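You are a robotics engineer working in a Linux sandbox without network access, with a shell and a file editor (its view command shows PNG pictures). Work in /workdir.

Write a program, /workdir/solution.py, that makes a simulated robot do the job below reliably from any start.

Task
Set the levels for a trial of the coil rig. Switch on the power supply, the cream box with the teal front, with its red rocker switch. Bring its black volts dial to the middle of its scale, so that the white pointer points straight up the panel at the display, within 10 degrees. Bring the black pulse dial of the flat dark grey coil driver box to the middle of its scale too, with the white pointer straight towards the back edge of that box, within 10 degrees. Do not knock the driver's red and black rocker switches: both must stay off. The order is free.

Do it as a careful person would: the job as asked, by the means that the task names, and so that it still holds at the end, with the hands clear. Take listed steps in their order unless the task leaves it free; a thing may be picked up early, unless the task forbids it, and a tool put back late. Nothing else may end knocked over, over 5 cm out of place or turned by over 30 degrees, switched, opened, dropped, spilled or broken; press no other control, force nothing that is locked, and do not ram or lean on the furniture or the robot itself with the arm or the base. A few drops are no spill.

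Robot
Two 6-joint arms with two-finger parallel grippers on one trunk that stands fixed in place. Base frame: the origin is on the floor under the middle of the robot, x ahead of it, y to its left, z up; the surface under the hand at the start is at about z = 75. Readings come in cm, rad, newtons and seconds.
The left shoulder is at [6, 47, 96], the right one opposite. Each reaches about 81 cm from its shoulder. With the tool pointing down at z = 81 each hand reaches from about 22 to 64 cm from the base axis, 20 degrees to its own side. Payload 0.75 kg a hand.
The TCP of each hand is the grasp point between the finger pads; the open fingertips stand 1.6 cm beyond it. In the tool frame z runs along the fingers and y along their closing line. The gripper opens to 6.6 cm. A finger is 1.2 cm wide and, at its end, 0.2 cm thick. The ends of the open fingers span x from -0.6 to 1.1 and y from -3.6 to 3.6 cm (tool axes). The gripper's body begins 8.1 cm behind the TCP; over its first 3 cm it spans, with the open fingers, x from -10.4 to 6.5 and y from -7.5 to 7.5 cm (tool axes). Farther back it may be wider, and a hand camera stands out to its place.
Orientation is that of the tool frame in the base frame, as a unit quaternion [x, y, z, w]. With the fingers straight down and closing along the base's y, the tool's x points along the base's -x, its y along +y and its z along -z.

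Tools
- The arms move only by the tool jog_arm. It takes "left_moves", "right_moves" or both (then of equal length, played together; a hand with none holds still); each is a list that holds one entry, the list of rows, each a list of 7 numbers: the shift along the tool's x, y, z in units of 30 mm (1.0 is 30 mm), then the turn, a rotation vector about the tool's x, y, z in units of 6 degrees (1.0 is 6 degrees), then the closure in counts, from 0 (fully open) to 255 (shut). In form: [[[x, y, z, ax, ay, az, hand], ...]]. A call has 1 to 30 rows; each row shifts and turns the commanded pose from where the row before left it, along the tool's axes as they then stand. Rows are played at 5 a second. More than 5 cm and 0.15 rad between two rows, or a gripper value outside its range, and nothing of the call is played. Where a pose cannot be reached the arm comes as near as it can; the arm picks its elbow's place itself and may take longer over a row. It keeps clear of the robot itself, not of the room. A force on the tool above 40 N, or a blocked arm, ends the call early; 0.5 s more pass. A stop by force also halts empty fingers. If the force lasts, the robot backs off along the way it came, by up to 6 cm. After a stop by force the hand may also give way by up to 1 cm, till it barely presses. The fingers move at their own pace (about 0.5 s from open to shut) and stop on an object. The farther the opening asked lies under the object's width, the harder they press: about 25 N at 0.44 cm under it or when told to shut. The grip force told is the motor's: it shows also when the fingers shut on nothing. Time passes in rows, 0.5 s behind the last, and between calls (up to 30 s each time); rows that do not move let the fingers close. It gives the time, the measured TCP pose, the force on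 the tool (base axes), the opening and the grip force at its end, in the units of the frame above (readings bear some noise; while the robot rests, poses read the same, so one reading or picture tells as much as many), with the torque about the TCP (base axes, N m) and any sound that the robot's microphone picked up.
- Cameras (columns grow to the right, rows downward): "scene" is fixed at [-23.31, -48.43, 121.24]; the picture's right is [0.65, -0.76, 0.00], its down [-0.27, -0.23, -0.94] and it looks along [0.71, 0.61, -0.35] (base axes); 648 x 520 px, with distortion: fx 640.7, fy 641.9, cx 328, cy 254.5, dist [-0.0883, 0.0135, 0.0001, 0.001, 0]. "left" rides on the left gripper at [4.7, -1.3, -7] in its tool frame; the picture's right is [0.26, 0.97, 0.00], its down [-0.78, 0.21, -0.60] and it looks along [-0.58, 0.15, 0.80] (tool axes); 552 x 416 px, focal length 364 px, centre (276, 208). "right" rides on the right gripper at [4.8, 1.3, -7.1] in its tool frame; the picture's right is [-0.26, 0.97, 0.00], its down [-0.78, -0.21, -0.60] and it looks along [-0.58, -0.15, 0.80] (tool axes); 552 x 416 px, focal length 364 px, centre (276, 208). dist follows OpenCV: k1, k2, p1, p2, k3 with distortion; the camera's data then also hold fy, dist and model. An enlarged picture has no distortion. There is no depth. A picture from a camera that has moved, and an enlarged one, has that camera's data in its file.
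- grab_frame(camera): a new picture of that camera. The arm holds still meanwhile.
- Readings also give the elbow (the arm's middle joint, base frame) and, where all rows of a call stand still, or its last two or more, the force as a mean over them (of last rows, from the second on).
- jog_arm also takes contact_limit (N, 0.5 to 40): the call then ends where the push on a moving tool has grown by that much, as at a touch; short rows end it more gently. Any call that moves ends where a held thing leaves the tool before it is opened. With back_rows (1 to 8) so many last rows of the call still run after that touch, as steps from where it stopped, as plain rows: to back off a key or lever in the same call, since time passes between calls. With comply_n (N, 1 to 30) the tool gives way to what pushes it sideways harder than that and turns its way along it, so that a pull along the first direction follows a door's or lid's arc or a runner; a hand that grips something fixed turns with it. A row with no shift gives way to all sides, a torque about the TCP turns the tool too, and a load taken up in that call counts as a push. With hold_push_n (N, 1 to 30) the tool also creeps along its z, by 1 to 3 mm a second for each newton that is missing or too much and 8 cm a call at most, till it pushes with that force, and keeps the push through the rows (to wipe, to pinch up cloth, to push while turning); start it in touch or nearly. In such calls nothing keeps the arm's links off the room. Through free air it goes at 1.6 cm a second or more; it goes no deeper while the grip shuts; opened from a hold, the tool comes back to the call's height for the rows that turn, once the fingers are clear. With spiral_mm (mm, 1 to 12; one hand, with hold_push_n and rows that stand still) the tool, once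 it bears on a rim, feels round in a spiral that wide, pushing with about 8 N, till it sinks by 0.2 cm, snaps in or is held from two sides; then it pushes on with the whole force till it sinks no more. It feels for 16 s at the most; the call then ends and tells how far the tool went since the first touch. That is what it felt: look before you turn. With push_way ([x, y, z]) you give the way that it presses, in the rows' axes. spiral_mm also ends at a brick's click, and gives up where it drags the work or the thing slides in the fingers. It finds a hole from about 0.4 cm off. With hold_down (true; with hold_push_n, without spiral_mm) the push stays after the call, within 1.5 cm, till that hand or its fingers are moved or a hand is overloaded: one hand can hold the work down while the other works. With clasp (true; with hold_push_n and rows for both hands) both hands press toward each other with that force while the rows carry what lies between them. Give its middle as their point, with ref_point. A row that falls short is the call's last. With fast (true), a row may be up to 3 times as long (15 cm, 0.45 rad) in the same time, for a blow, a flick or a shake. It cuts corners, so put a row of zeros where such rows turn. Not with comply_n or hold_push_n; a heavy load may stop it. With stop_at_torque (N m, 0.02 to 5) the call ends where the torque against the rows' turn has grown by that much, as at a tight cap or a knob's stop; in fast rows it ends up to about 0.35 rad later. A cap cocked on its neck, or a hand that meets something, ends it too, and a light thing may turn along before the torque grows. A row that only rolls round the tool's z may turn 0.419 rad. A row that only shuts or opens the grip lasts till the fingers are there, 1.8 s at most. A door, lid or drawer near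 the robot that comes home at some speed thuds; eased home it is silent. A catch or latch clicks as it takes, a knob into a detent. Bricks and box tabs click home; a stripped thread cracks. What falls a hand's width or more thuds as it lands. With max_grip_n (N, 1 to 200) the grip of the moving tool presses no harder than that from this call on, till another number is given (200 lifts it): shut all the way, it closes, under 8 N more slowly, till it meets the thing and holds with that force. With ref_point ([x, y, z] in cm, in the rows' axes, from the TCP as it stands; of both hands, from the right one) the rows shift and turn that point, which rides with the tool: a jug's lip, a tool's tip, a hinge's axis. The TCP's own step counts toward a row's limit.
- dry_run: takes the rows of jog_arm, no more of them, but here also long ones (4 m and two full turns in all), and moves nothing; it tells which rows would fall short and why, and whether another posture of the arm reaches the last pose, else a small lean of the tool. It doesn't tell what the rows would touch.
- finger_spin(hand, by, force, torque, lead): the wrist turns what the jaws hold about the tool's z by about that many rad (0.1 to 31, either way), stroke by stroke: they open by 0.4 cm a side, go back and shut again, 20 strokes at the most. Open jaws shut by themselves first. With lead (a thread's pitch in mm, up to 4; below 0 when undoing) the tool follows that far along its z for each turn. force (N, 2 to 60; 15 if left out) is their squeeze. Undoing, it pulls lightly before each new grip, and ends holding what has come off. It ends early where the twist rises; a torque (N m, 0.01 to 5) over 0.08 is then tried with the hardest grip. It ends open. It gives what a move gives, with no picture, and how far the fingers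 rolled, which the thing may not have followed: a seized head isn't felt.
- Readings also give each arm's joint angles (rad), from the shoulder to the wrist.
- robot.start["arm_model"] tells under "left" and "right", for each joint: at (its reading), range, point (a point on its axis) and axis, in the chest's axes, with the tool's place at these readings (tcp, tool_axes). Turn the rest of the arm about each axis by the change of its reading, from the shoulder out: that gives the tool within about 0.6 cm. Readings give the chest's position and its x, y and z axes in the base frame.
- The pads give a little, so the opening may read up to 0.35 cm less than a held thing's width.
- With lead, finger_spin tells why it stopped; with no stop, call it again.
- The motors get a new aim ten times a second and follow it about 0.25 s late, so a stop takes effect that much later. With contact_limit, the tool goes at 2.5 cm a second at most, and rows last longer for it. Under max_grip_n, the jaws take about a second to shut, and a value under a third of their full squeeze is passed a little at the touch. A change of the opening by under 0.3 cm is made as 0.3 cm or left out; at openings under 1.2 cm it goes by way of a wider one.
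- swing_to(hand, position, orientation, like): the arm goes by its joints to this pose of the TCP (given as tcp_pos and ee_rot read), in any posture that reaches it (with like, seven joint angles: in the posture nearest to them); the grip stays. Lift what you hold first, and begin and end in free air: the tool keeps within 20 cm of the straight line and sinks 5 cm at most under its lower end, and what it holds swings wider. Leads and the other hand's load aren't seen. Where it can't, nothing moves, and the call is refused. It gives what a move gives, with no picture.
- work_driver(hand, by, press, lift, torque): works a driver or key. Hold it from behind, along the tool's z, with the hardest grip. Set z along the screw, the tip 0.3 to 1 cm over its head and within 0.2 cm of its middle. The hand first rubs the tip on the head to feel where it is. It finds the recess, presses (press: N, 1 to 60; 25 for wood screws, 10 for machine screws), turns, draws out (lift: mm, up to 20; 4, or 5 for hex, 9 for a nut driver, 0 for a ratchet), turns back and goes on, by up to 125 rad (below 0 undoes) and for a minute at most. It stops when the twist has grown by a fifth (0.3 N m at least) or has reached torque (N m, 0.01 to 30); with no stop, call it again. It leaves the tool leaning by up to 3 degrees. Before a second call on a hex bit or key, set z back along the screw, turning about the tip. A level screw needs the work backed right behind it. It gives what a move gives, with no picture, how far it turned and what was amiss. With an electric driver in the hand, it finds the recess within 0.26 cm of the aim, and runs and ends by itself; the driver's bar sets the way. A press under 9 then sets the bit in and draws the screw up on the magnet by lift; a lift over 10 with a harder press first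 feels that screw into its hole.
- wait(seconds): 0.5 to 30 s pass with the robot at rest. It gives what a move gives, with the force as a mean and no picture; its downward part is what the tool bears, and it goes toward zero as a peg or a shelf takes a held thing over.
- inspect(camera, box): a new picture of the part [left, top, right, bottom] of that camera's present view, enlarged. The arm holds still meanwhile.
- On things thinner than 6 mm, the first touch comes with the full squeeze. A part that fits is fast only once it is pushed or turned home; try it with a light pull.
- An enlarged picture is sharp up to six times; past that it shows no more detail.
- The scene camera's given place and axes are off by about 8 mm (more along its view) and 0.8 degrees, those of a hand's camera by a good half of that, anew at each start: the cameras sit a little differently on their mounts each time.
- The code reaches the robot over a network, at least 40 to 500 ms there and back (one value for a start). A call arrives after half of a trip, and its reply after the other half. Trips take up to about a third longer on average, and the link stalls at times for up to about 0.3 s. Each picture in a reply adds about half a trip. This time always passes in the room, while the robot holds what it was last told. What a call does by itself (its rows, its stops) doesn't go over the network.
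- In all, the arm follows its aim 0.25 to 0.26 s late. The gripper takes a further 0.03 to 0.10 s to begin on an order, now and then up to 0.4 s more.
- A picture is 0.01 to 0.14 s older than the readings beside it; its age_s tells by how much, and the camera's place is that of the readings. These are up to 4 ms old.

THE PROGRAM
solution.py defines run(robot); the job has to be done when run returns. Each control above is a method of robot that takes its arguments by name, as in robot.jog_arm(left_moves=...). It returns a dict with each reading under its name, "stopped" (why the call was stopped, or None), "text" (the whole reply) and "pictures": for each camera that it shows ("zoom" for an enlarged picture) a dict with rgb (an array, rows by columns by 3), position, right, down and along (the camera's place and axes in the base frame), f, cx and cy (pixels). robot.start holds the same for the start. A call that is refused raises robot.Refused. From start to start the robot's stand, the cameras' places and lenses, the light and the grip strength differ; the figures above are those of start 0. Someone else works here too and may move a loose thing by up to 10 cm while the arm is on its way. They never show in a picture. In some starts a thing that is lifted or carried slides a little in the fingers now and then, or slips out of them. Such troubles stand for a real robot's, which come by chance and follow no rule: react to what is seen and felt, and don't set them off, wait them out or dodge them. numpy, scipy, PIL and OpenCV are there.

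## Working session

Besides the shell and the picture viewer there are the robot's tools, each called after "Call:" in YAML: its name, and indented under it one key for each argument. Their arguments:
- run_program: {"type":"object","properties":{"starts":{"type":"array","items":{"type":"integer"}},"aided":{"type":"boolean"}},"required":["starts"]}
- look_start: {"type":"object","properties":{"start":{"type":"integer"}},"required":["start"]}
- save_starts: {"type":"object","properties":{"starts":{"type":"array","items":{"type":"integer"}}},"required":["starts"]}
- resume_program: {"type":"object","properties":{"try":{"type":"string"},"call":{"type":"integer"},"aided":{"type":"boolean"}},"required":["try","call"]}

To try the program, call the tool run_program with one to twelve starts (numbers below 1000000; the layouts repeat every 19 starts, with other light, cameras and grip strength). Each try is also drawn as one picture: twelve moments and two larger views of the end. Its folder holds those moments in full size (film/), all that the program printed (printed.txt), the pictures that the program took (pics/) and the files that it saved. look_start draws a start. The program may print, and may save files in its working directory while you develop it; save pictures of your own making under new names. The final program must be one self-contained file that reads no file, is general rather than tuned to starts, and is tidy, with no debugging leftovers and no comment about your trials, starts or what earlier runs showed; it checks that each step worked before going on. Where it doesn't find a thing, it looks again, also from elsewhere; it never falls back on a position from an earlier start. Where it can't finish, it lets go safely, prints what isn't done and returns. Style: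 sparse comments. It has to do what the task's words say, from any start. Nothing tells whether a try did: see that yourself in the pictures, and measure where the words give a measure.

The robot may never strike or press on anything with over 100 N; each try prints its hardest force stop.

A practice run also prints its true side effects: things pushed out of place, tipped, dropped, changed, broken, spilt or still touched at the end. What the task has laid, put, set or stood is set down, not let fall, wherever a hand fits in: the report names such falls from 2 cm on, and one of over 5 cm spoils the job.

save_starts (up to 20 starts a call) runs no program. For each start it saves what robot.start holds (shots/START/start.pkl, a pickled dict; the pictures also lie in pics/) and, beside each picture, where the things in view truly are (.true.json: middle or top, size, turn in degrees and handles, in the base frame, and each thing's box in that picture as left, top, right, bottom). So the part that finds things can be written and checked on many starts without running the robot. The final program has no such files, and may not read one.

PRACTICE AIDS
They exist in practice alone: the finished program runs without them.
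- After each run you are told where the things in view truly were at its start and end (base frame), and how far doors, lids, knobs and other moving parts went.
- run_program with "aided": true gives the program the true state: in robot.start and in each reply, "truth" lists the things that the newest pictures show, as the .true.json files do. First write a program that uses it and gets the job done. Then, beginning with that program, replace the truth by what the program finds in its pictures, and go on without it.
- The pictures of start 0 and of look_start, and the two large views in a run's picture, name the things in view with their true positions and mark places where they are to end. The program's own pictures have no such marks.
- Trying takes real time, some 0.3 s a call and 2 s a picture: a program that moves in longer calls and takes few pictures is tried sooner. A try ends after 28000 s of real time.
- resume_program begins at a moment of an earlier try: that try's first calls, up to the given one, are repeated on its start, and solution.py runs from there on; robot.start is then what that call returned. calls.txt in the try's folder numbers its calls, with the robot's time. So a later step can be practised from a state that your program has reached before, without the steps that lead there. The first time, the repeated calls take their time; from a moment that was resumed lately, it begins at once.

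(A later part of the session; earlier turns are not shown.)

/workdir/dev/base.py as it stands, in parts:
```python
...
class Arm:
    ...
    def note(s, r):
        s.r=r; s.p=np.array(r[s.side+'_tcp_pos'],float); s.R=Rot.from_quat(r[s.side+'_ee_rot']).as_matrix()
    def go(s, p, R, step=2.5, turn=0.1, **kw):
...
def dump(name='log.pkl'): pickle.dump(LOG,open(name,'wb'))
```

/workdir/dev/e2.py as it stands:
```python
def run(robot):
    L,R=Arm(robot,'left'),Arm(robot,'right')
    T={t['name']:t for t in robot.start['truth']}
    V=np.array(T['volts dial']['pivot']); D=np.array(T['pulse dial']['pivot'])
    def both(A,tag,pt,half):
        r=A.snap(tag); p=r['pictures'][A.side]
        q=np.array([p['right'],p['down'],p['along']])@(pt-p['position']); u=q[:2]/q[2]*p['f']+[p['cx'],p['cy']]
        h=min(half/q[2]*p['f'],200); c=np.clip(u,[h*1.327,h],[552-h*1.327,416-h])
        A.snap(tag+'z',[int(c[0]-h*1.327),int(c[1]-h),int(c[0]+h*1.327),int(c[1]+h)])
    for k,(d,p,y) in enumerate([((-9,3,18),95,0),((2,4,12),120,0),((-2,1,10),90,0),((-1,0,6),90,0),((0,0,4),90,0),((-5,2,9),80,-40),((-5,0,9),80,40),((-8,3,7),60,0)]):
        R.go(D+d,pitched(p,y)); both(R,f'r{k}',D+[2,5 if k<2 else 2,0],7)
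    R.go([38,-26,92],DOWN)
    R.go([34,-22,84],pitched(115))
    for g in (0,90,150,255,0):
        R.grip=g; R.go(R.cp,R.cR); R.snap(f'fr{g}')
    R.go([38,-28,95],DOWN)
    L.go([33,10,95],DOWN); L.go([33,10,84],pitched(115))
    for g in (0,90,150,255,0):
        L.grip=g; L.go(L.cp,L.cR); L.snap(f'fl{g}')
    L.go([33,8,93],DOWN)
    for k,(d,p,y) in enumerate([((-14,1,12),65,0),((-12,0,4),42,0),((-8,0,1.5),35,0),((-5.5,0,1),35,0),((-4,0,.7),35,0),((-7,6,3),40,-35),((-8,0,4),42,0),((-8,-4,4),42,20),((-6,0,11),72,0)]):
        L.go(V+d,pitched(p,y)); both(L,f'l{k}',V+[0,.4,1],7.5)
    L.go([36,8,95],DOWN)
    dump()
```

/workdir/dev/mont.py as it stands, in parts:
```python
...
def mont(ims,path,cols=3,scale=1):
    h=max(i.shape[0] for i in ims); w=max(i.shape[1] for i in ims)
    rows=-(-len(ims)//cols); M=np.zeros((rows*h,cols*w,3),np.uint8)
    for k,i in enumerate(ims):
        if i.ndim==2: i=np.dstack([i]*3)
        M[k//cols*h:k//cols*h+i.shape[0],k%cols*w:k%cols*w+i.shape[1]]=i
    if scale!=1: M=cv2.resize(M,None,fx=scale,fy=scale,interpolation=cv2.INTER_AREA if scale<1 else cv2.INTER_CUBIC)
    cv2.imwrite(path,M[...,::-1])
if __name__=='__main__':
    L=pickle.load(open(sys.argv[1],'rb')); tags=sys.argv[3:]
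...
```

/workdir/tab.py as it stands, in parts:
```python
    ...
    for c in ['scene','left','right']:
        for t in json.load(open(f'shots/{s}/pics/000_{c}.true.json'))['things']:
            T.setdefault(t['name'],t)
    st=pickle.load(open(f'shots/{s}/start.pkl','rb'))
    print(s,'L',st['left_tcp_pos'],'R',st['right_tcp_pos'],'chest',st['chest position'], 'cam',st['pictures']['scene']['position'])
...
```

View /workdir/pics/a.png

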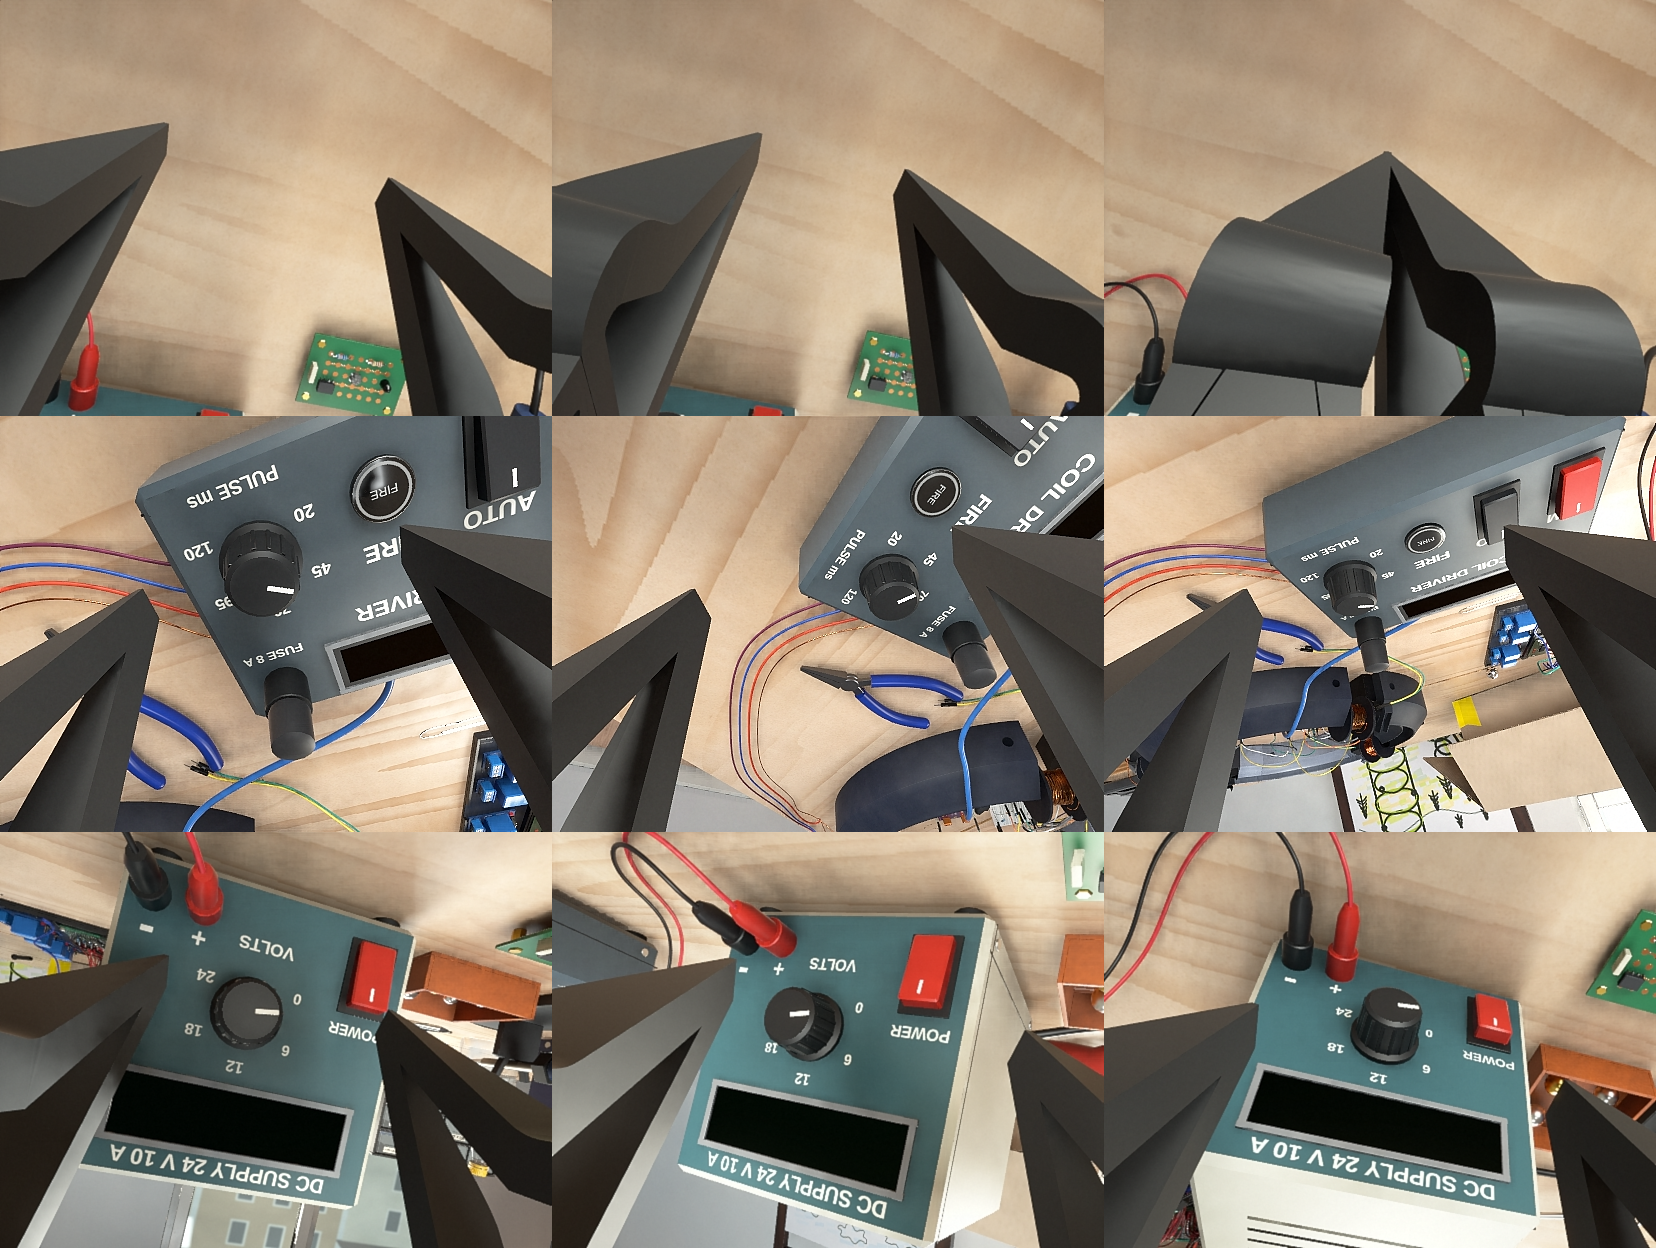

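```bash
cd /workdir; cat > dev/vis.py <<'E'
import cv2, numpy as np
from scipy.ndimage import gaussian_filter1d
from scipy.spatial.transform import Rotation

def rot(v): return Rotation.from_rotvec(v).as_matrix()
def rotvec(m): return Rotation.from_matrix(m).as_rotvec()
def frame(R=np.eye(3), p=(0,0,0)):
    T=np.eye(4); T[:3,:3]=R; T[:3,3]=p; return T
def apply(T,P): return np.asarray(P)@T[:3,:3].T+T[:3,3]
inv=np.linalg.inv
def box(u0,u1,v0,v1,*ws): return np.array([(u,v,w) for w in ws for u in (u0,u1) for v in (v0,v1)],float)
def drum(u,v,*rings):
    a=np.linspace(0,2*np.pi,32,endpoint=False)
    return np.vstack([np.c_[u+r*np.cos(a),v+r*np.sin(a),w+0*a] for r,w in rings])

class View:
    def __init__(s,pic):
        s.rgb=pic['rgb'].astype(np.float32); s.f=pic['f']; s.c=np.array([pic['cx'],pic['cy']])-0.5
        U,_,V=np.linalg.svd(np.array([pic['right'],pic['down'],pic['along']]).T)
        s.pose=frame(U@V,pic['position']); s.hidden=np.zeros(s.rgb.shape[:2],np.uint8)
    def pixels(s,P): return P[...,:2]/np.maximum(P[...,2:],0.3)*s.f+s.c
    def sample(s,q,img=None,border=0):
        img=s.rgb if img is None else img
        q2=q.reshape(-1,q.shape[-2],2).astype(np.float32)
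        o=cv2.remap(img,q2[...,0],q2[...,1],cv2.INTER_LINEAR,borderMode=cv2.BORDER_CONSTANT,borderValue=border)
        return o.reshape(q.shape[:-1]+img.shape[2:])

def outline(view,solids,T,spacing=5):
    """returns samples (solid, i, j, frac), normals"""
    cover=view.hidden.copy(); out=[]
    for k in reversed(range(len(solids))):
        V,con=solids[k]
        q=view.pixels(apply(T,V)); h=cv2.convexHull(q.astype(np.float32),returnPoints=False).ravel()
        if con is not None:
            h2=np.roll(h,-1); seg=q[h2]-q[h]; ln=np.linalg.norm(seg,axis=1); cum=np.r_[0,np.cumsum(ln)]
            d=np.arange(spacing/2,cum[-1],spacing); e=np.searchsorted(cum,d,'right')-1; fr=(d-cum[e])/ln[e]
            n=np.c_[seg[e,1],-seg[e,0]]/ln[e,None]; x=q[h[e]]+seg[e]*fr[:,None]
            ok=np.ones(len(d),bool)
            for o in (-2,2): ok&=view.sample(x+o*n,cover,255)==0
            out.append(np.c_[0*d+k,h[e],h2[e],fr,n,np.tile(con,(len(d),1))][ok])
        cv2.fillConvexPoly(cover,np.round(q[h]).astype(np.int32),255)
    return np.vstack(out)

def points(solids,S):
    P=np.zeros((len(S),3))
    for k in np.unique(S[:,0]).astype(int):
        m=S[:,0]==k; V=solids[k][0]; f=S[m,3:4]
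        P[m]=V[S[m,1].astype(int)]*(1-f)+V[S[m,2].astype(int)]*f
    return P

def search(view,x,n,con,reach):
    s=np.arange(-reach-3,reach+3.01,0.5)
    q=x[:,None]+s[None,:,None]*n[:,None]; t=np.c_[-n[:,1],n[:,0]][:,None]
    prof=sum(view.sample(q+o*t) for o in (-1.5,0,1.5))/3
    g=-gaussian_filter1d((prof*con[:,None]).sum(2),1.6,axis=1,order=1,mode='nearest')*2
    bad=view.sample(q,view.hidden,255)>0
    bad=gaussian_filter1d(bad.astype(float),2,axis=1)>0.03
    peak=np.zeros_like(g); peak[:,1:-1]=np.where((g[:,1:-1]>g[:,:-2])&(g[:,1:-1]>=g[:,2:]),g[:,1:-1],0)
    peak[bad]=0; peak[:,np.abs(s)>reach]=0
    k=np.clip(np.argmax(np.maximum(peak,0)*np.exp(-0.5*(s/reach/0.7)**2),1),1,len(s)-2); i=np.arange(len(x))
    a,b,c=g[i,k-1],g[i,k],g[i,k+1]
    off=s[k]+0.25*(a-c)/np.minimum(a-2*b+c,-1e-6)
    return off,np.maximum(peak[i,k],0)

def fit(view,solids,T,reaches=(12,8,5,3,2),sig=(0.2,3.0),ret=False):
    T0=T
    for reach in reaches:
        S=outline(view,solids,T)
        if len(S)<10: return (T,0,None) 
        P=points(solids,S); n=S[:,4:6]; x=view.pixels(apply(T,P))
        off,st=search(view,x,n,S[:,6:9],reach); ok=st>2
        goal=(x*n).sum(1)+np.where(ok,off,0); w0=ok*np.minimum(st/8,1)
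        for it in range(5):
            C=apply(T,P); r=goal-(view.pixels(C)*n).sum(1)
            g=np.c_[n,-(n*C[:,:2]).sum(1)/C[:,2]]*view.f/C[:,2:]
            J=np.c_[np.cross(C-T[:3,3],g),g]
            w=w0/(1+(r/max(reach/4,0.6))**2)
            lam=np.repeat(sig,3)**-2.0*4
            d=np.linalg.solve(J.T@(J*w[:,None])+np.diag(lam),J.T@(w*r)-lam*np.r_[rotvec(T[:3,:3]@T0[:3,:3].T),T[:3,3]-T0[:3,3]])
            T=frame(rot(d[:3])@T[:3,:3],T[:3,3]+d[3:])
    return T,np.mean(ok&(np.abs(r)<1.2)),dict(S=S,goal=goal,w=w0,r=r,x=x)

def draw(view,solids,T,info=None,k=1):
    im=cv2.resize(view.rgb.astype(np.uint8),None,fx=k,fy=k,interpolation=cv2.INTER_CUBIC)
    im[cv2.resize(view.hidden,None,fx=k,fy=k)>0,2]=120
    S=outline(view,solids,T) if info is None else info['S']; x=view.pixels(apply(T,points(solids,S)))
    for i,q in enumerate(x):
        good=info is None or (info['w'][i]>0 and abs(info['r'][i])<1.2)
        cv2.circle(im,tuple(np.round((q+.5)*k-.5).astype(int).tolist()),1,(0,255,0) if good else (255,0,255),-1 if k>1 else 0)
    return im
E
cat > dev/fing.py <<'E'
import sys,pickle,glob; sys.path.insert(0,'dev')
from vis import *; from mont import mont
from scipy.optimize import least_squares
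np.set_printoptions(precision=3,suppress=True,linewidth=150)
DARK=-np.ones(3)/3**.5
def fingers(p,width):
    xf,xb,th,sf,sb,so,gap,si,sfi=p; L=4.0; out=[]
    for s in (-1,1):
        V=[(x,s*(width/2+gap+y),1.6) for x in (xf,xb) for y in (0,th)]+[(xf+sf*L,s*(width/2+gap+th+so*L),1.6-L),(xf+sfi*L,s*(width/2+gap+si*L),1.6-L),(xb-sb*L,s*(width/2+gap+si*L),1.6-L),(xb-sb*L,s*(width/2+gap+th+so*L),1.6-L)]
        out.append((np.array(V),DARK))
    return out
def tool(r,side): return frame(Rotation.from_quat(r[side+'_ee_rot']).as_matrix(),r[side+'_tcp_pos'])
if __name__=='__main__':
    D=[]
    for s in range(19):
        r=pickle.load(open(f'shots/{s}/start.pkl','rb'))
        for side in ('left','right'): D.append(((s,side),r,side))
    for s in (0,4,5,7):
        for t,side,r in pickle.load(open(f'runs/003_start{s}/log.pkl','rb')):
            if t in('fl0','fl90','fl150','fr0','fr90','fr150'): D.append(((s,side),r,side))
    p=np.array([.6,-.6,.2,.25,.25,.45,0,0,.25]); V=[]
    for key,r,side in D:
        v=View(r['pictures'][side]); V.append([key,v,inv(v.pose)@tool(r,side),r[side+'_width']])
    for k in (0,1,2,3,20,21): print(inv(V[k][2])[:3].ravel(),V[k][1].f)
    keys=sorted({v[0] for v in V}); X=np.zeros((len(keys),6))
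    def pose(T,x): return frame(rot(x[:3]),x[3:])@T
    for it,re in enumerate([30,20,12,8,5,3,3,2]):
        M=[]
        for key,v,T,w in V:
            F=fingers(p,w); Tt=pose(T,X[keys.index(key)]); S=outline(v,F,Tt,3); P=points(F,S); S=S[P[:,2]>-1.6]; P=points(F,S)
            x=v.pixels(apply(Tt,P)); off,st=search(v,x,S[:,4:6],S[:,6:9],re); ok=st>8
            M.append((S[ok],((x*S[:,4:6]).sum(1)+off)[ok]))
        def res(z):
            pp=z[:9]; XX=z[9:].reshape(-1,6); o=[]
            for (key,v,T,w),(S,g) in zip(V,M):
                r=(v.pixels(apply(pose(T,XX[keys.index(key)]),points(fingers(pp,w),S)))*S[:,4:6]).sum(1)-g
                c=max(re/5,.5); o.append(np.sign(r)*c*np.sqrt(np.log1p((r/c)**2)))
            return np.r_[np.concatenate(o),(XX/[.005,.005,.005,.3,.3,.3]).ravel()*1.5,(pp-[.6,-.6,.2,.25,.25,.45,0,0,.25])*3]
        from scipy.sparse import lil_matrix
        n=sum(len(g) for _,g in M); sp=lil_matrix((n+X.size+9,9+X.size),dtype=int); sp[:n,:9]=1; a=0
        for (key,*_),(S,g) in zip(V,M): k=keys.index(key); sp[a:a+len(g),9+6*k:15+6*k]=1; a+=len(g)
        for k in range(X.size): sp[n+k,9+k]=1
        for k in range(9): sp[n+X.size+k,k]=1
        o=least_squares(res,np.r_[p,X.ravel()],jac_sparsity=sp,x_scale='jac',max_nfev=12); p=o.x[:9]; X=o.x[9:].reshape(-1,6)
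        print(re,p,np.sqrt(np.mean(o.fun[:n]**2)),n)
    print(X.mean(0),X.std(0)); print(X[:,3:].min(0),X[:,3:].max(0))
    pickle.dump((p,dict(zip(keys,X))),open('dev/fing.pkl','wb'))
    mont([draw(v,fingers(p,w),pose(T,X[keys.index(key)])) for key,v,T,w in [V[i] for i in (2,7,39,43,42,20)]],'pics/a.png')
E
time python3 dev/fing.py
```

```text
Traceback (most recent call last):
  File "/workdir/dev/fing.py", line 23, in <module>
    v=View(r['pictures'][side]); V.append([key,v,inv(v.pose)@tool(r,side),r[side+'_width']])
                                                             ~~~~^^^^^^^^
  File "/workdir/dev/fing.py", line 12, in tool
    def tool(r,side): return frame(Rotation.from_quat(r[side+'_ee_rot']).as_matrix(),r[side+'_tcp_pos'])
                                                      ~^^^^^^^^^^^^^^^^
KeyError: 'right_ee_rot'

real	0m3.291s
user	0m1.110s
sys	0m2.173s
```

View /workdir/pics/a.png

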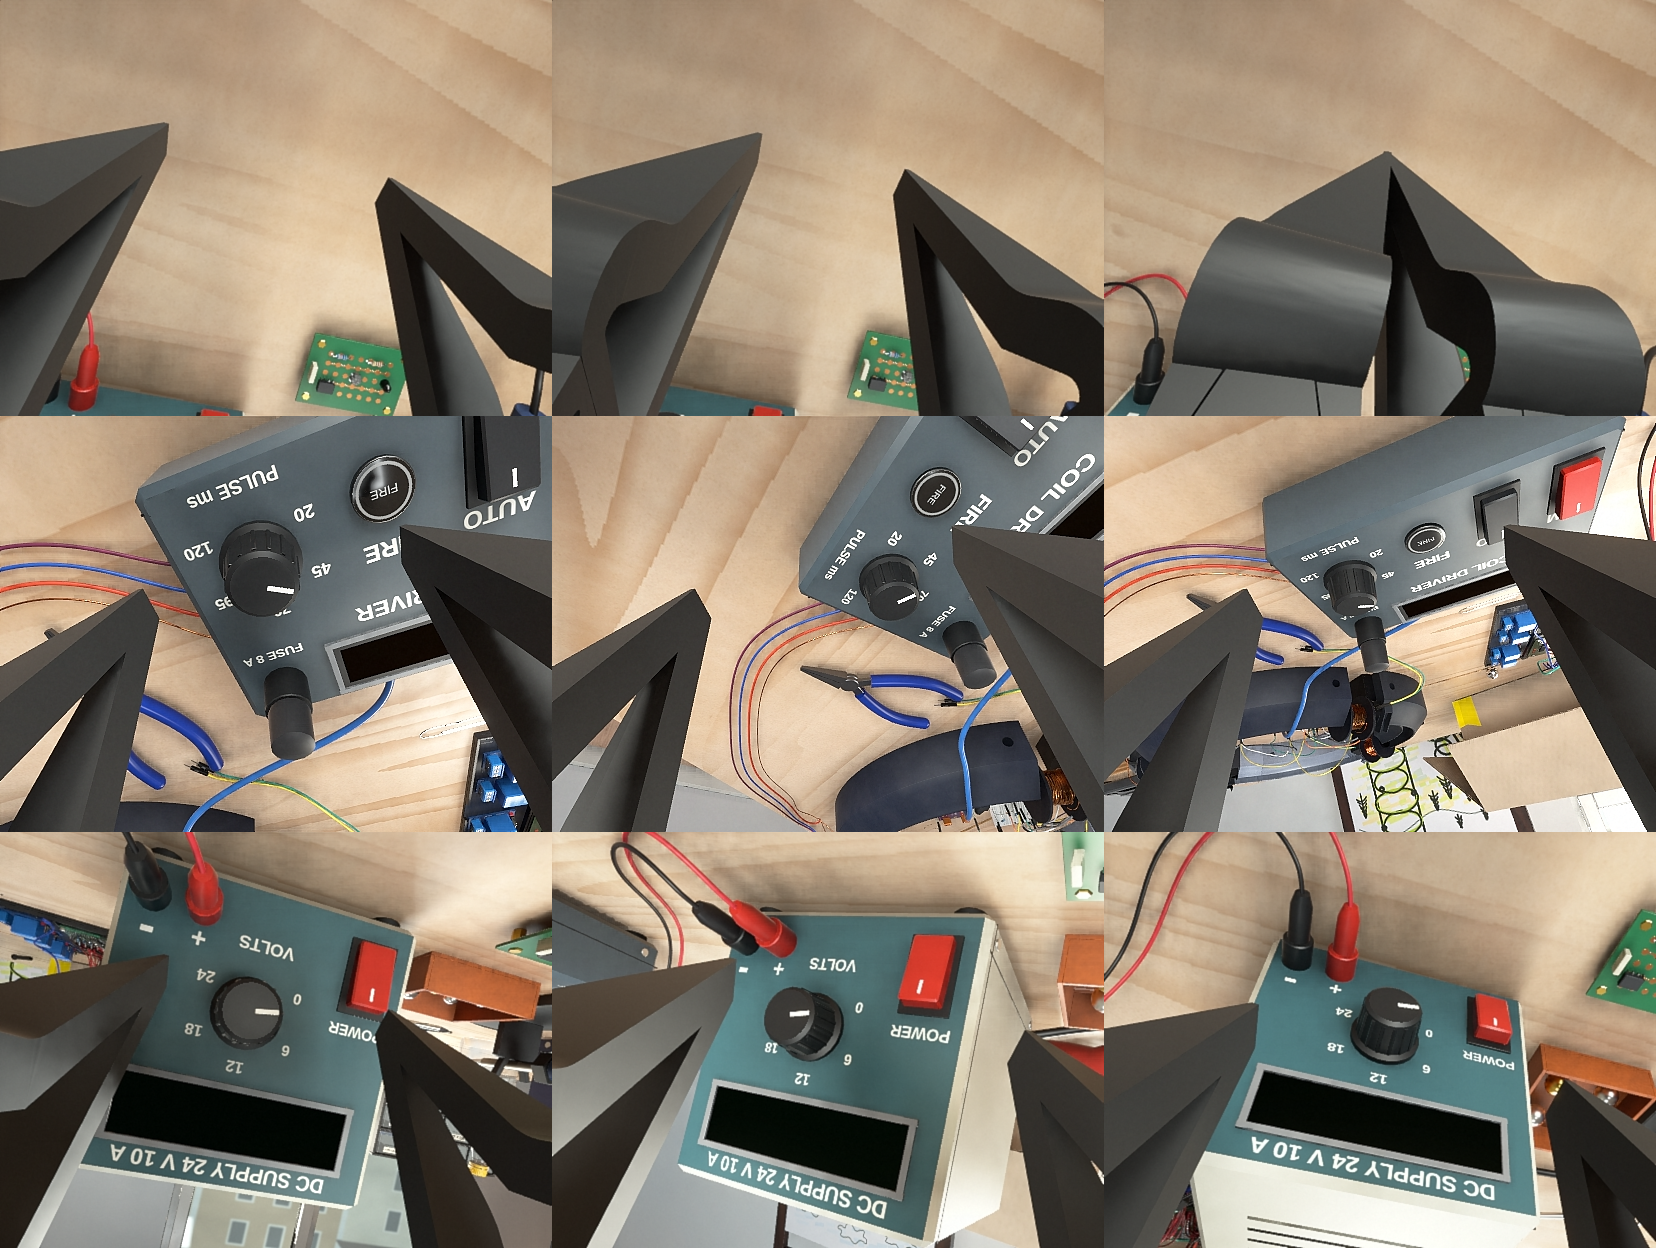

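```bash
cd /workdir; python3 - <<'E'
s=open('dev/fing.py').read()
s=s.replace("v=View(r['pictures'][side]); V.append([key,v,inv(v.pose)@tool(r,side),r[side+'_width']])",
"v=View(r['pictures'][side]); r0=pickle.load(open(f'shots/{key[0]}/start.pkl','rb')); V.append([key,v,inv(View(r0['pictures'][side]).pose)@tool(r0,side),r[side+'_width']])")
s=s.replace("D.append(((s,side),r,side))\n    p=","r[side+'_width']={'0':6.6,'90':4.29,'150':2.70}[t[2:]]; D.append(((s,side),r,side))\n    p=")
open('dev/fing.py','w').write(s)
E
export OMP_NUM_THREADS=1 OPENBLAS_NUM_THREADS=1; time python3 dev/fing.py
```

```text
[ 0.257 -0.775 -0.577  4.737  0.966  0.205  0.155 -1.31  -0.001 -0.598  0.802 -6.916] 363.9
[-0.255 -0.776 -0.577  4.812  0.967 -0.205 -0.152  1.32  -0.    -0.596  0.803 -6.985] 363.9
[ 0.255 -0.775 -0.578  4.81   0.967  0.205  0.152 -1.32   0.001 -0.597  0.802 -7.016] 363.9
[-0.257 -0.776 -0.577  4.809  0.966 -0.205 -0.154  1.293  0.001 -0.597  0.802 -7.012] 363.9
[ 0.255 -0.778 -0.575  4.798  0.967  0.205  0.152 -1.283 -0.001 -0.594  0.804 -7.043] 363.9
[-0.258 -0.777 -0.574  4.8    0.966 -0.206 -0.155  1.297  0.002 -0.595  0.804 -7.019] 363.9
30 [ 0.663 -0.308  0.322  0.204  0.379  0.405  0.026  0.099  0.25 ] 2.9131331946195385 14357
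20 [ 0.686 -0.295  0.228  0.208  0.357  0.415  0.002  0.097  0.25 ] 1.3965135412529737 14137
12 [ 0.718 -0.277  0.181  0.202  0.357  0.436  0.     0.097  0.25 ] 0.8292357422725579 13827
8 [ 0.724 -0.274  0.176  0.201  0.356  0.441 -0.     0.098  0.25 ] 0.5263168051404286 13741
5 [ 0.724 -0.273  0.177  0.2    0.355  0.441 -0.001  0.097  0.25 ] 0.30668782634488867 13626
3 [ 0.74  -0.256  0.178  0.2    0.356  0.441 -0.001  0.098  0.25 ] 0.224620900131846 13568
3 [ 0.741 -0.255  0.178  0.2    0.356  0.441 -0.001  0.098  0.25 ] 0.2047049739998289 13599
2 [ 0.74  -0.255  0.179  0.2    0.356  0.441 -0.001  0.098  0.25 ] 0.1789856101433609 13513
[ 0.     0.     0.001 -0.005 -0.163  0.186] [0.003 0.003 0.005 0.239 0.288 0.423]
[-0.362 -0.789 -0.585] [0.459 0.457 1.226]
real	0m50.091s
user	0m47.715s
sys	0m2.333s
```

```bash
cd /workdir; cat > dev/pan.py <<'E'
import sys,pickle,glob,json; sys.path.insert(0,'dev')
from vis import *; from mont import mont
from fing import fingers,tool
from scipy.optimize import least_squares
np.set_printoptions(precision=2,suppress=True,linewidth=150)
FP,FX=pickle.load(open('dev/fing.pkl','rb'))
COL=dict(black=(25,25,25),glass=(6,8,6),teal=(60,100,105),cream=(215,210,195),steel=(140,138,138),red=(200,55,45),grey=(75,82,88),wood=(205,170,140),knob=(42,42,42),slate=(50,52,54))
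def con(a,b):
    if b is None: return None
    d=np.subtract(COL[a],COL[b]).astype(float); return d/np.linalg.norm(d)
def rocker(u,v,hw,hl,top,tilt):
    V=box(-hw,hw,-hl,hl,top-0.2); V=V@rot([np.radians(tilt),0,0]).T+[u,v,0.2]
    return np.vstack([V,V*[1,1,0]+[0,0,0.2]])
PS=dict(t0=-6.1,t1=5.3,t2=-4.7,t3=6.7,tw=0,b0=-5.2,b1=4.4,b2=2.8,b3=5.7,bw=.1,g0=-4.9,g1=4.1,g2=3.1,g3=5.4,gw=.08,fu=1.0,fv=1.5,fw=.2,hw=.75,hl=1.25,top=.7,r0=1.4,w0=.2,r1=1.3,r2=1.1,w2=1.8,ru=-4.5,rv=-2.5)
def supply(p):
    g=type('P',(),p)
    return [(box(-6.4,5.6,-5,7,-.1),'cream',None),(box(g.t0,g.t1,g.t2,g.t3,g.tw),'teal','cream'),(box(g.b0,g.b1,g.b2,g.b3,0,g.bw),'steel','teal'),(box(g.g0,g.g1,g.g2,g.g3,g.gw),'glass','steel'),
      (box(g.ru-g.fu,g.ru+g.fu,g.rv-g.fv,g.rv+g.fv,0,g.fw),'black','teal'),(rocker(g.ru,g.rv,g.hw,g.hl,g.top,8),'red','black'),
      (drum(0,0,(g.r0,0),(g.r0,g.w0),(g.r2,g.w2)),'knob','teal'),(drum(2.4,-3.5,(.7,0),(.6,3.2)),'red',None),(drum(4.3,-3.5,(.7,0),(.6,3.2)),'black',None)]
PD=dict(t0=-13,t1=3,t2=-3.4,t3=7.6,ch=.3,tw=-4.2,b0=-9.2,b1=-.9,b2=4.2,b3=7.05,bw=.1,i0=-8.95,i1=-1.2,i2=4.5,i3=6.75,g0=-8.7,g1=-1.5,g2=4.7,g3=6.55,gw=.05,fu=1.0,fv=1.5,fw=.2,hw=.75,hl=1.25,top=.7,r0=1.4,w0=.2,r2=1.1,w2=1.8,ru=-11.2,au=-7.8,rv=-.9,fr=.95,frw=.15,fiu=-4.3,ur=.85,uw=.8,ur2=.75,uw2=3.2)
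def driver(p):
    g=type('P',(),p); c=g.ch
    body=np.vstack([box(g.t0+c,g.t1-c,g.t2+c,g.t3-c,0),box(g.t0+c,g.t1-c,g.t2,g.t3,-c,g.tw),box(g.t0,g.t1,g.t2+c,g.t3-c,-c,g.tw)])
    return [(box(-13.8,3.8,-3,8.4,-.3),'wood',None),(body,'grey','wood'),(box(g.b0,g.b1,g.b2,g.b3,0,g.bw),'steel','grey'),(box(g.i0,g.i1,g.i2,g.i3,g.bw),'slate','steel'),(box(g.g0,g.g1,g.g2,g.g3,g.gw),'glass','slate'),
      (box(g.ru-g.fu,g.ru+g.fu,g.rv-g.fv,g.rv+g.fv,0,g.fw),'black','grey'),(rocker(g.ru,g.rv,g.hw,g.hl,g.top,8),'red','black'),
      (box(g.au-g.fu,g.au+g.fu,g.rv-g.fv,g.rv+g.fv,0,g.fw),'black','grey'),(rocker(g.au,g.rv,g.hw,g.hl,g.top,8),'knob',None),
      (drum(0,0,(g.r0,0),(g.r0,g.w0),(g.r2,g.w2)),'knob','grey'),(drum(1,5.7,(g.ur,0),(g.ur,g.uw),(g.ur2,g.uw2)),'knob','grey'),(drum(-11.4,5.9,(.75,0),(.6,4.2)),'black',None)]
def solids(m): return [(V,con(a,b)) for V,a,b in m]
def swatch(m,step=.3):
    V=m[0][0]; U,W=np.meshgrid(np.arange(V[:,0].min()+step/2,V[:,0].max(),step),np.arange(V[:,1].min()+step/2,V[:,1].max(),step))
    P=np.c_[U.ravel(),W.ravel(),0*U.ravel()]; C=np.zeros_like(P)
    for V,a,_ in m:
        h=cv2.convexHull(V[:,:2].astype(np.float32)); ins=np.array([cv2.pointPolygonTest(h,(x,y),False)>=0 for x,y,_ in P])
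        P[ins,2]=V[:,2].max()*(.5 if V[:,2].max()>1 else 1); C[ins]=COL[a]
    return P,np.sqrt(C)
def score(view,sw,Ts,blur=2):
    P,C=sw; img=np.sqrt(cv2.GaussianBlur(view.rgb,(0,0),blur)); Ts=np.array(Ts)
    q=view.pixels(np.einsum('kij,nj->kni',Ts[:,:3,:3],P)+Ts[:,None,:3,3]); w=(view.sample(q,view.hidden,255)==0)[...,None]*1.; I=view.sample(q,img)
    n=w.sum(1,keepdims=True)+1e-6; a=(I-(I*w).sum(1,keepdims=True)/n)*w; b=(C-(C*w).sum(1,keepdims=True)/n)*w
    return (a*b).sum((1,2))/np.sqrt((a*a).sum((1,2))*(b*b).sum((1,2))+1e-6)*(n.ravel()>.2*len(P))
def near(view,sw,T,span,step):
    a=np.radians(np.arange(-span,span+.01,step)); Ts=[frame(rot([x,y,0]))@T for x in a for y in a]
    return Ts[np.argmax(score(view,sw,Ts))]
RW=dict(left=np.array([[0,-1,0],[0,0,1],[-1,0,0]]).T*1.,right=np.array([[0,-1,0],[1,0,0],[0,0,1]]).T*1.)
def truth(s):
    T={}
    for c in ['scene','left','right']:
        for t in json.load(open(f'shots/{s}/pics/000_{c}.true.json'))['things']: T[t['name']]=t
    return dict(left=frame(RW['left'],T['volts dial']['pivot']),right=frame(RW['right'],T['pulse dial']['pivot']))
def hide(v,T,w=6.6):
    for V,_ in fingers(FP,w):
        V=np.vstack([V,V[4:]+(V[4:]-V[[1,0,2,3]])*.6])
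        cv2.fillConvexPoly(v.hidden,cv2.convexHull(np.round(v.pixels(apply(T,V))).astype(np.int32)),255)
    v.hidden=cv2.dilate(v.hidden,np.ones((5,5)))
def load(side,runs):
    D=[]
    for run,s in runs:
        r0=pickle.load(open(f'shots/{s}/start.pkl','rb')); Tn=inv(View(r0['pictures'][side]).pose)@tool(r0,side); x=FX[(s,side)]; Tt=frame(rot(x[:3]),x[3:])@Tn
        for t,sd,r in pickle.load(open(f'runs/{run}_start{s}/log.pkl','rb')):
            if t[0]==side[0]:
                v=View(list(r['pictures'].values())[0]); hide(v,Tt); D.append(dict(s=s,tag=t,v=v,Tn=Tn,Tt=Tt,W=truth(s)[side]))
    return D
if __name__=='__main__':
  for side,mk,p,fixed in (('left',supply,PS,['tw','r1','w0','t0','t1']),('right',driver,PD,['w0','t0','t1'])):
    D=load(side,[('003',s) for s in (0,4,5,7)]); m=mk(p); sw=swatch(m)
    for d in D:
        v=d['v']; T=inv(v.pose)@d['W']; T=near(v,sw,T,8,.8); d['T'],d['q'],_=fit(v,solids(m),T); d['sc']=score(v,sw,[d['T']])[0]
    print(np.array([d['q'] for d in D])); print(np.array([d['sc'] for d in D]))
    D=[d for d in D if d['q']>.35]
    fixed=[f for f in fixed if f not in('t0','t1')]+(['ru','rv'] if side=='left' else ['ru','rv','au'])
    names=[k for k in p if k not in fixed]; p0=dict(p)
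    for re in (5,4,3,3,2,2):
        m=solids(mk(p)); H=np.eye(len(names))*4; b=4*np.array([p0[k]-p[k] for k in names]); rs=[]
        ms=[solids(mk({**p,k:p[k]+1e-3})) for k in names]
        for d in D:
            v=d['v']; d['T'],d['q'],I=fit(v,m,d['T'],(re,re)); d['I']=I; S=I['S']; n=S[:,4:6]; T=d['T']; C=apply(T,points(m,S)); e=(v.pixels(C)*n).sum(1); r=I['goal']-e
            w=I['w']/(1+(r/max(re/4,.6))**2); g=np.c_[n,-(n*C[:,:2]).sum(1)/C[:,2]]*v.f/C[:,2:]; J=np.c_[np.cross(C-T[:3,3],g),g]
            A=np.array([((v.pixels(apply(T,points(mm,S)))*n).sum(1)-e)/1e-3 for mm in ms]).T
            A=A-J@np.linalg.solve(J.T@(J*w[:,None]),J.T@(A*w[:,None])); H+=A.T@(A*w[:,None]); b+=A.T@(w*r); rs.append(r[I['w']>0])
        dp=np.linalg.solve(H,b)*1.0
        for k,x in zip(names,dp): p[k]+=x
        print(re,np.median(np.abs(np.concatenate(rs))),np.mean([d['q'] for d in D]))
    print({k:round(float(x),2) for k,x in p.items()})
    pickle.dump((p,[{k:x for k,x in d.items() if k not in('v','I')}|{'pose':d['v'].pose} for d in D]),open(f'dev/pan_{side}.pkl','wb'))
    mont([draw(d['v'],m,d['T'],d['I']) for d in [D[i] for i in (1,8,11,18,27,40)]],f'pics/a_{side}.png')
  mont([cv2.imread(f'pics/a_{s}.png')[...,::-1] for s in ('left','right')],'pics/a.png',1)
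E
export OMP_NUM_THREADS=1 OPENBLAS_NUM_THREADS=1; time python3 dev/pan.py
```

```text
[0.96 0.69 0.95 0.49 0.69 0.54 0.48 0.46 0.45 0.45 0.62 0.43 0.67 0.52 0.92 0.64 0.81 0.68 0.98 0.81 0.96 0.9  0.74 0.53 0.52 0.48 0.5  0.47 0.6
 0.5  0.7  0.6  0.73 0.57 0.77 0.68 0.93 0.79 0.94 0.86 0.63 0.49 0.49 0.53 0.55 0.52 0.68 0.57 0.67 0.55 0.77 0.66 0.77 0.66 0.98 0.69 0.94 0.84
 0.97 0.79 0.86 0.82 0.81 0.8  0.88 0.82 0.94 0.84 0.89 0.82 0.7  0.67]
[0.82 0.85 0.84 0.82 0.8  0.79 0.78 0.78 0.79 0.78 0.77 0.78 0.83 0.82 0.82 0.8  0.82 0.84 0.82 0.85 0.86 0.88 0.81 0.81 0.77 0.77 0.79 0.76 0.79
 0.77 0.84 0.84 0.78 0.79 0.83 0.85 0.84 0.86 0.85 0.88 0.78 0.79 0.79 0.8  0.77 0.78 0.8  0.81 0.81 0.81 0.77 0.78 0.83 0.85 0.81 0.85 0.85 0.88
 0.85 0.87 0.85 0.86 0.86 0.86 0.83 0.85 0.87 0.88 0.83 0.84 0.82 0.84]
5 0.579506724335701 0.7121008000212743
4 0.2796295779658635 0.8242277135768966
3 0.2279387463966316 0.8353709098536357
3 0.21824378237855058 0.8401132135461349
2 0.19372277022315387 0.8443983363529708
2 0.19042703983240017 0.8456056749402434
{'t0': -6.05, 't1': 5.26, 't2': -4.76, 't3': 6.66, 'tw': 0.0, 'b0': -5.09, 'b1': 4.29, 'b2': 2.79, 'b3': 5.59, 'bw': 0.15, 'g0': -4.84, 'g1': 4.03, 'g2': 3.04, 'g3': 5.33, 'gw': 0.1, 'fu': 1.02, 'fv': 1.56, 'fw': 0.0, 'hw': 0.7, 'hl': 1.25, 'top': 0.73, 'r0': 1.39, 'w0': 0.2, 'r1': 1.3, 'r2': 1.1, 'w2': 1.75, 'ru': -4.5, 'rv': -2.5}
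[0.79 0.71 0.73 0.7  0.77 0.7  0.77 0.72 0.76 0.76 0.6  0.41 0.63 0.59 0.66 0.66 0.79 0.71 0.72 0.64 0.76 0.61 0.72 0.69 0.74 0.64 0.74 0.63 0.74
 0.5  0.74 0.6  0.84 0.68 0.79 0.8  0.74 0.73 0.74 0.72 0.73 0.71 0.7  0.72 0.7  0.54 0.69 0.65 0.85 0.33 0.51 0.49 0.47 0.3  0.3  0.27 0.49 0.39
 0.54 0.4  0.34 0.25 0.49 0.31]
[0.77 0.78 0.82 0.83 0.78 0.78 0.75 0.75 0.73 0.74 0.58 0.57 0.68 0.67 0.68 0.72 0.8  0.8  0.84 0.84 0.79 0.8  0.76 0.77 0.75 0.75 0.78 0.76 0.65
 0.65 0.65 0.7  0.8  0.81 0.85 0.85 0.77 0.77 0.74 0.74 0.73 0.73 0.72 0.7  0.66 0.63 0.63 0.67 0.78 0.75 0.67 0.63 0.64 0.6  0.51 0.52 0.55 0.54
 0.73 0.71 0.38 0.37 0.36 0.44]
5 0.6170297285785296 0.6366221439510655
4 0.3416203114257428 0.7880914960117772
3 0.20849002048055354 0.8244944934386221
3 0.17993208528780258 0.8326370516654793
2 0.1534313901980795 0.8383506316042024
2 0.14248229623663633 0.8427065860820988
{'t0': -13.0, 't1': 3.0, 't2': -3.41, 't3': 7.6, 'ch': 0.33, 'tw': -3.93, 'b0': -9.33, 'b1': -1.08, 'b2': 4.35, 'b3': 7.13, 'bw': 0.1, 'i0': -9.09, 'i1': -1.33, 'i2': 4.54, 'i3': 6.87, 'g0': -8.8, 'g1': -1.6, 'g2': 4.78, 'g3': 6.66, 'gw': 0.02, 'fu': 1.01, 'fv': 1.56, 'fw': 0.09, 'hw': 0.67, 'hl': 1.26, 'top': 0.82, 'r0': 1.39, 'w0': 0.2, 'r2': 1.12, 'w2': 1.74, 'ru': -11.2, 'au': -7.8, 'rv': -0.9, 'fr': 0.95, 'frw': 0.15, 'fiu': -4.3, 'ur': 0.94, 'uw': 0.38, 'ur2': 0.77, 'uw2': 3.2}
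real	1m26.200s
user	1m19.652s
sys	0m7.924s
```

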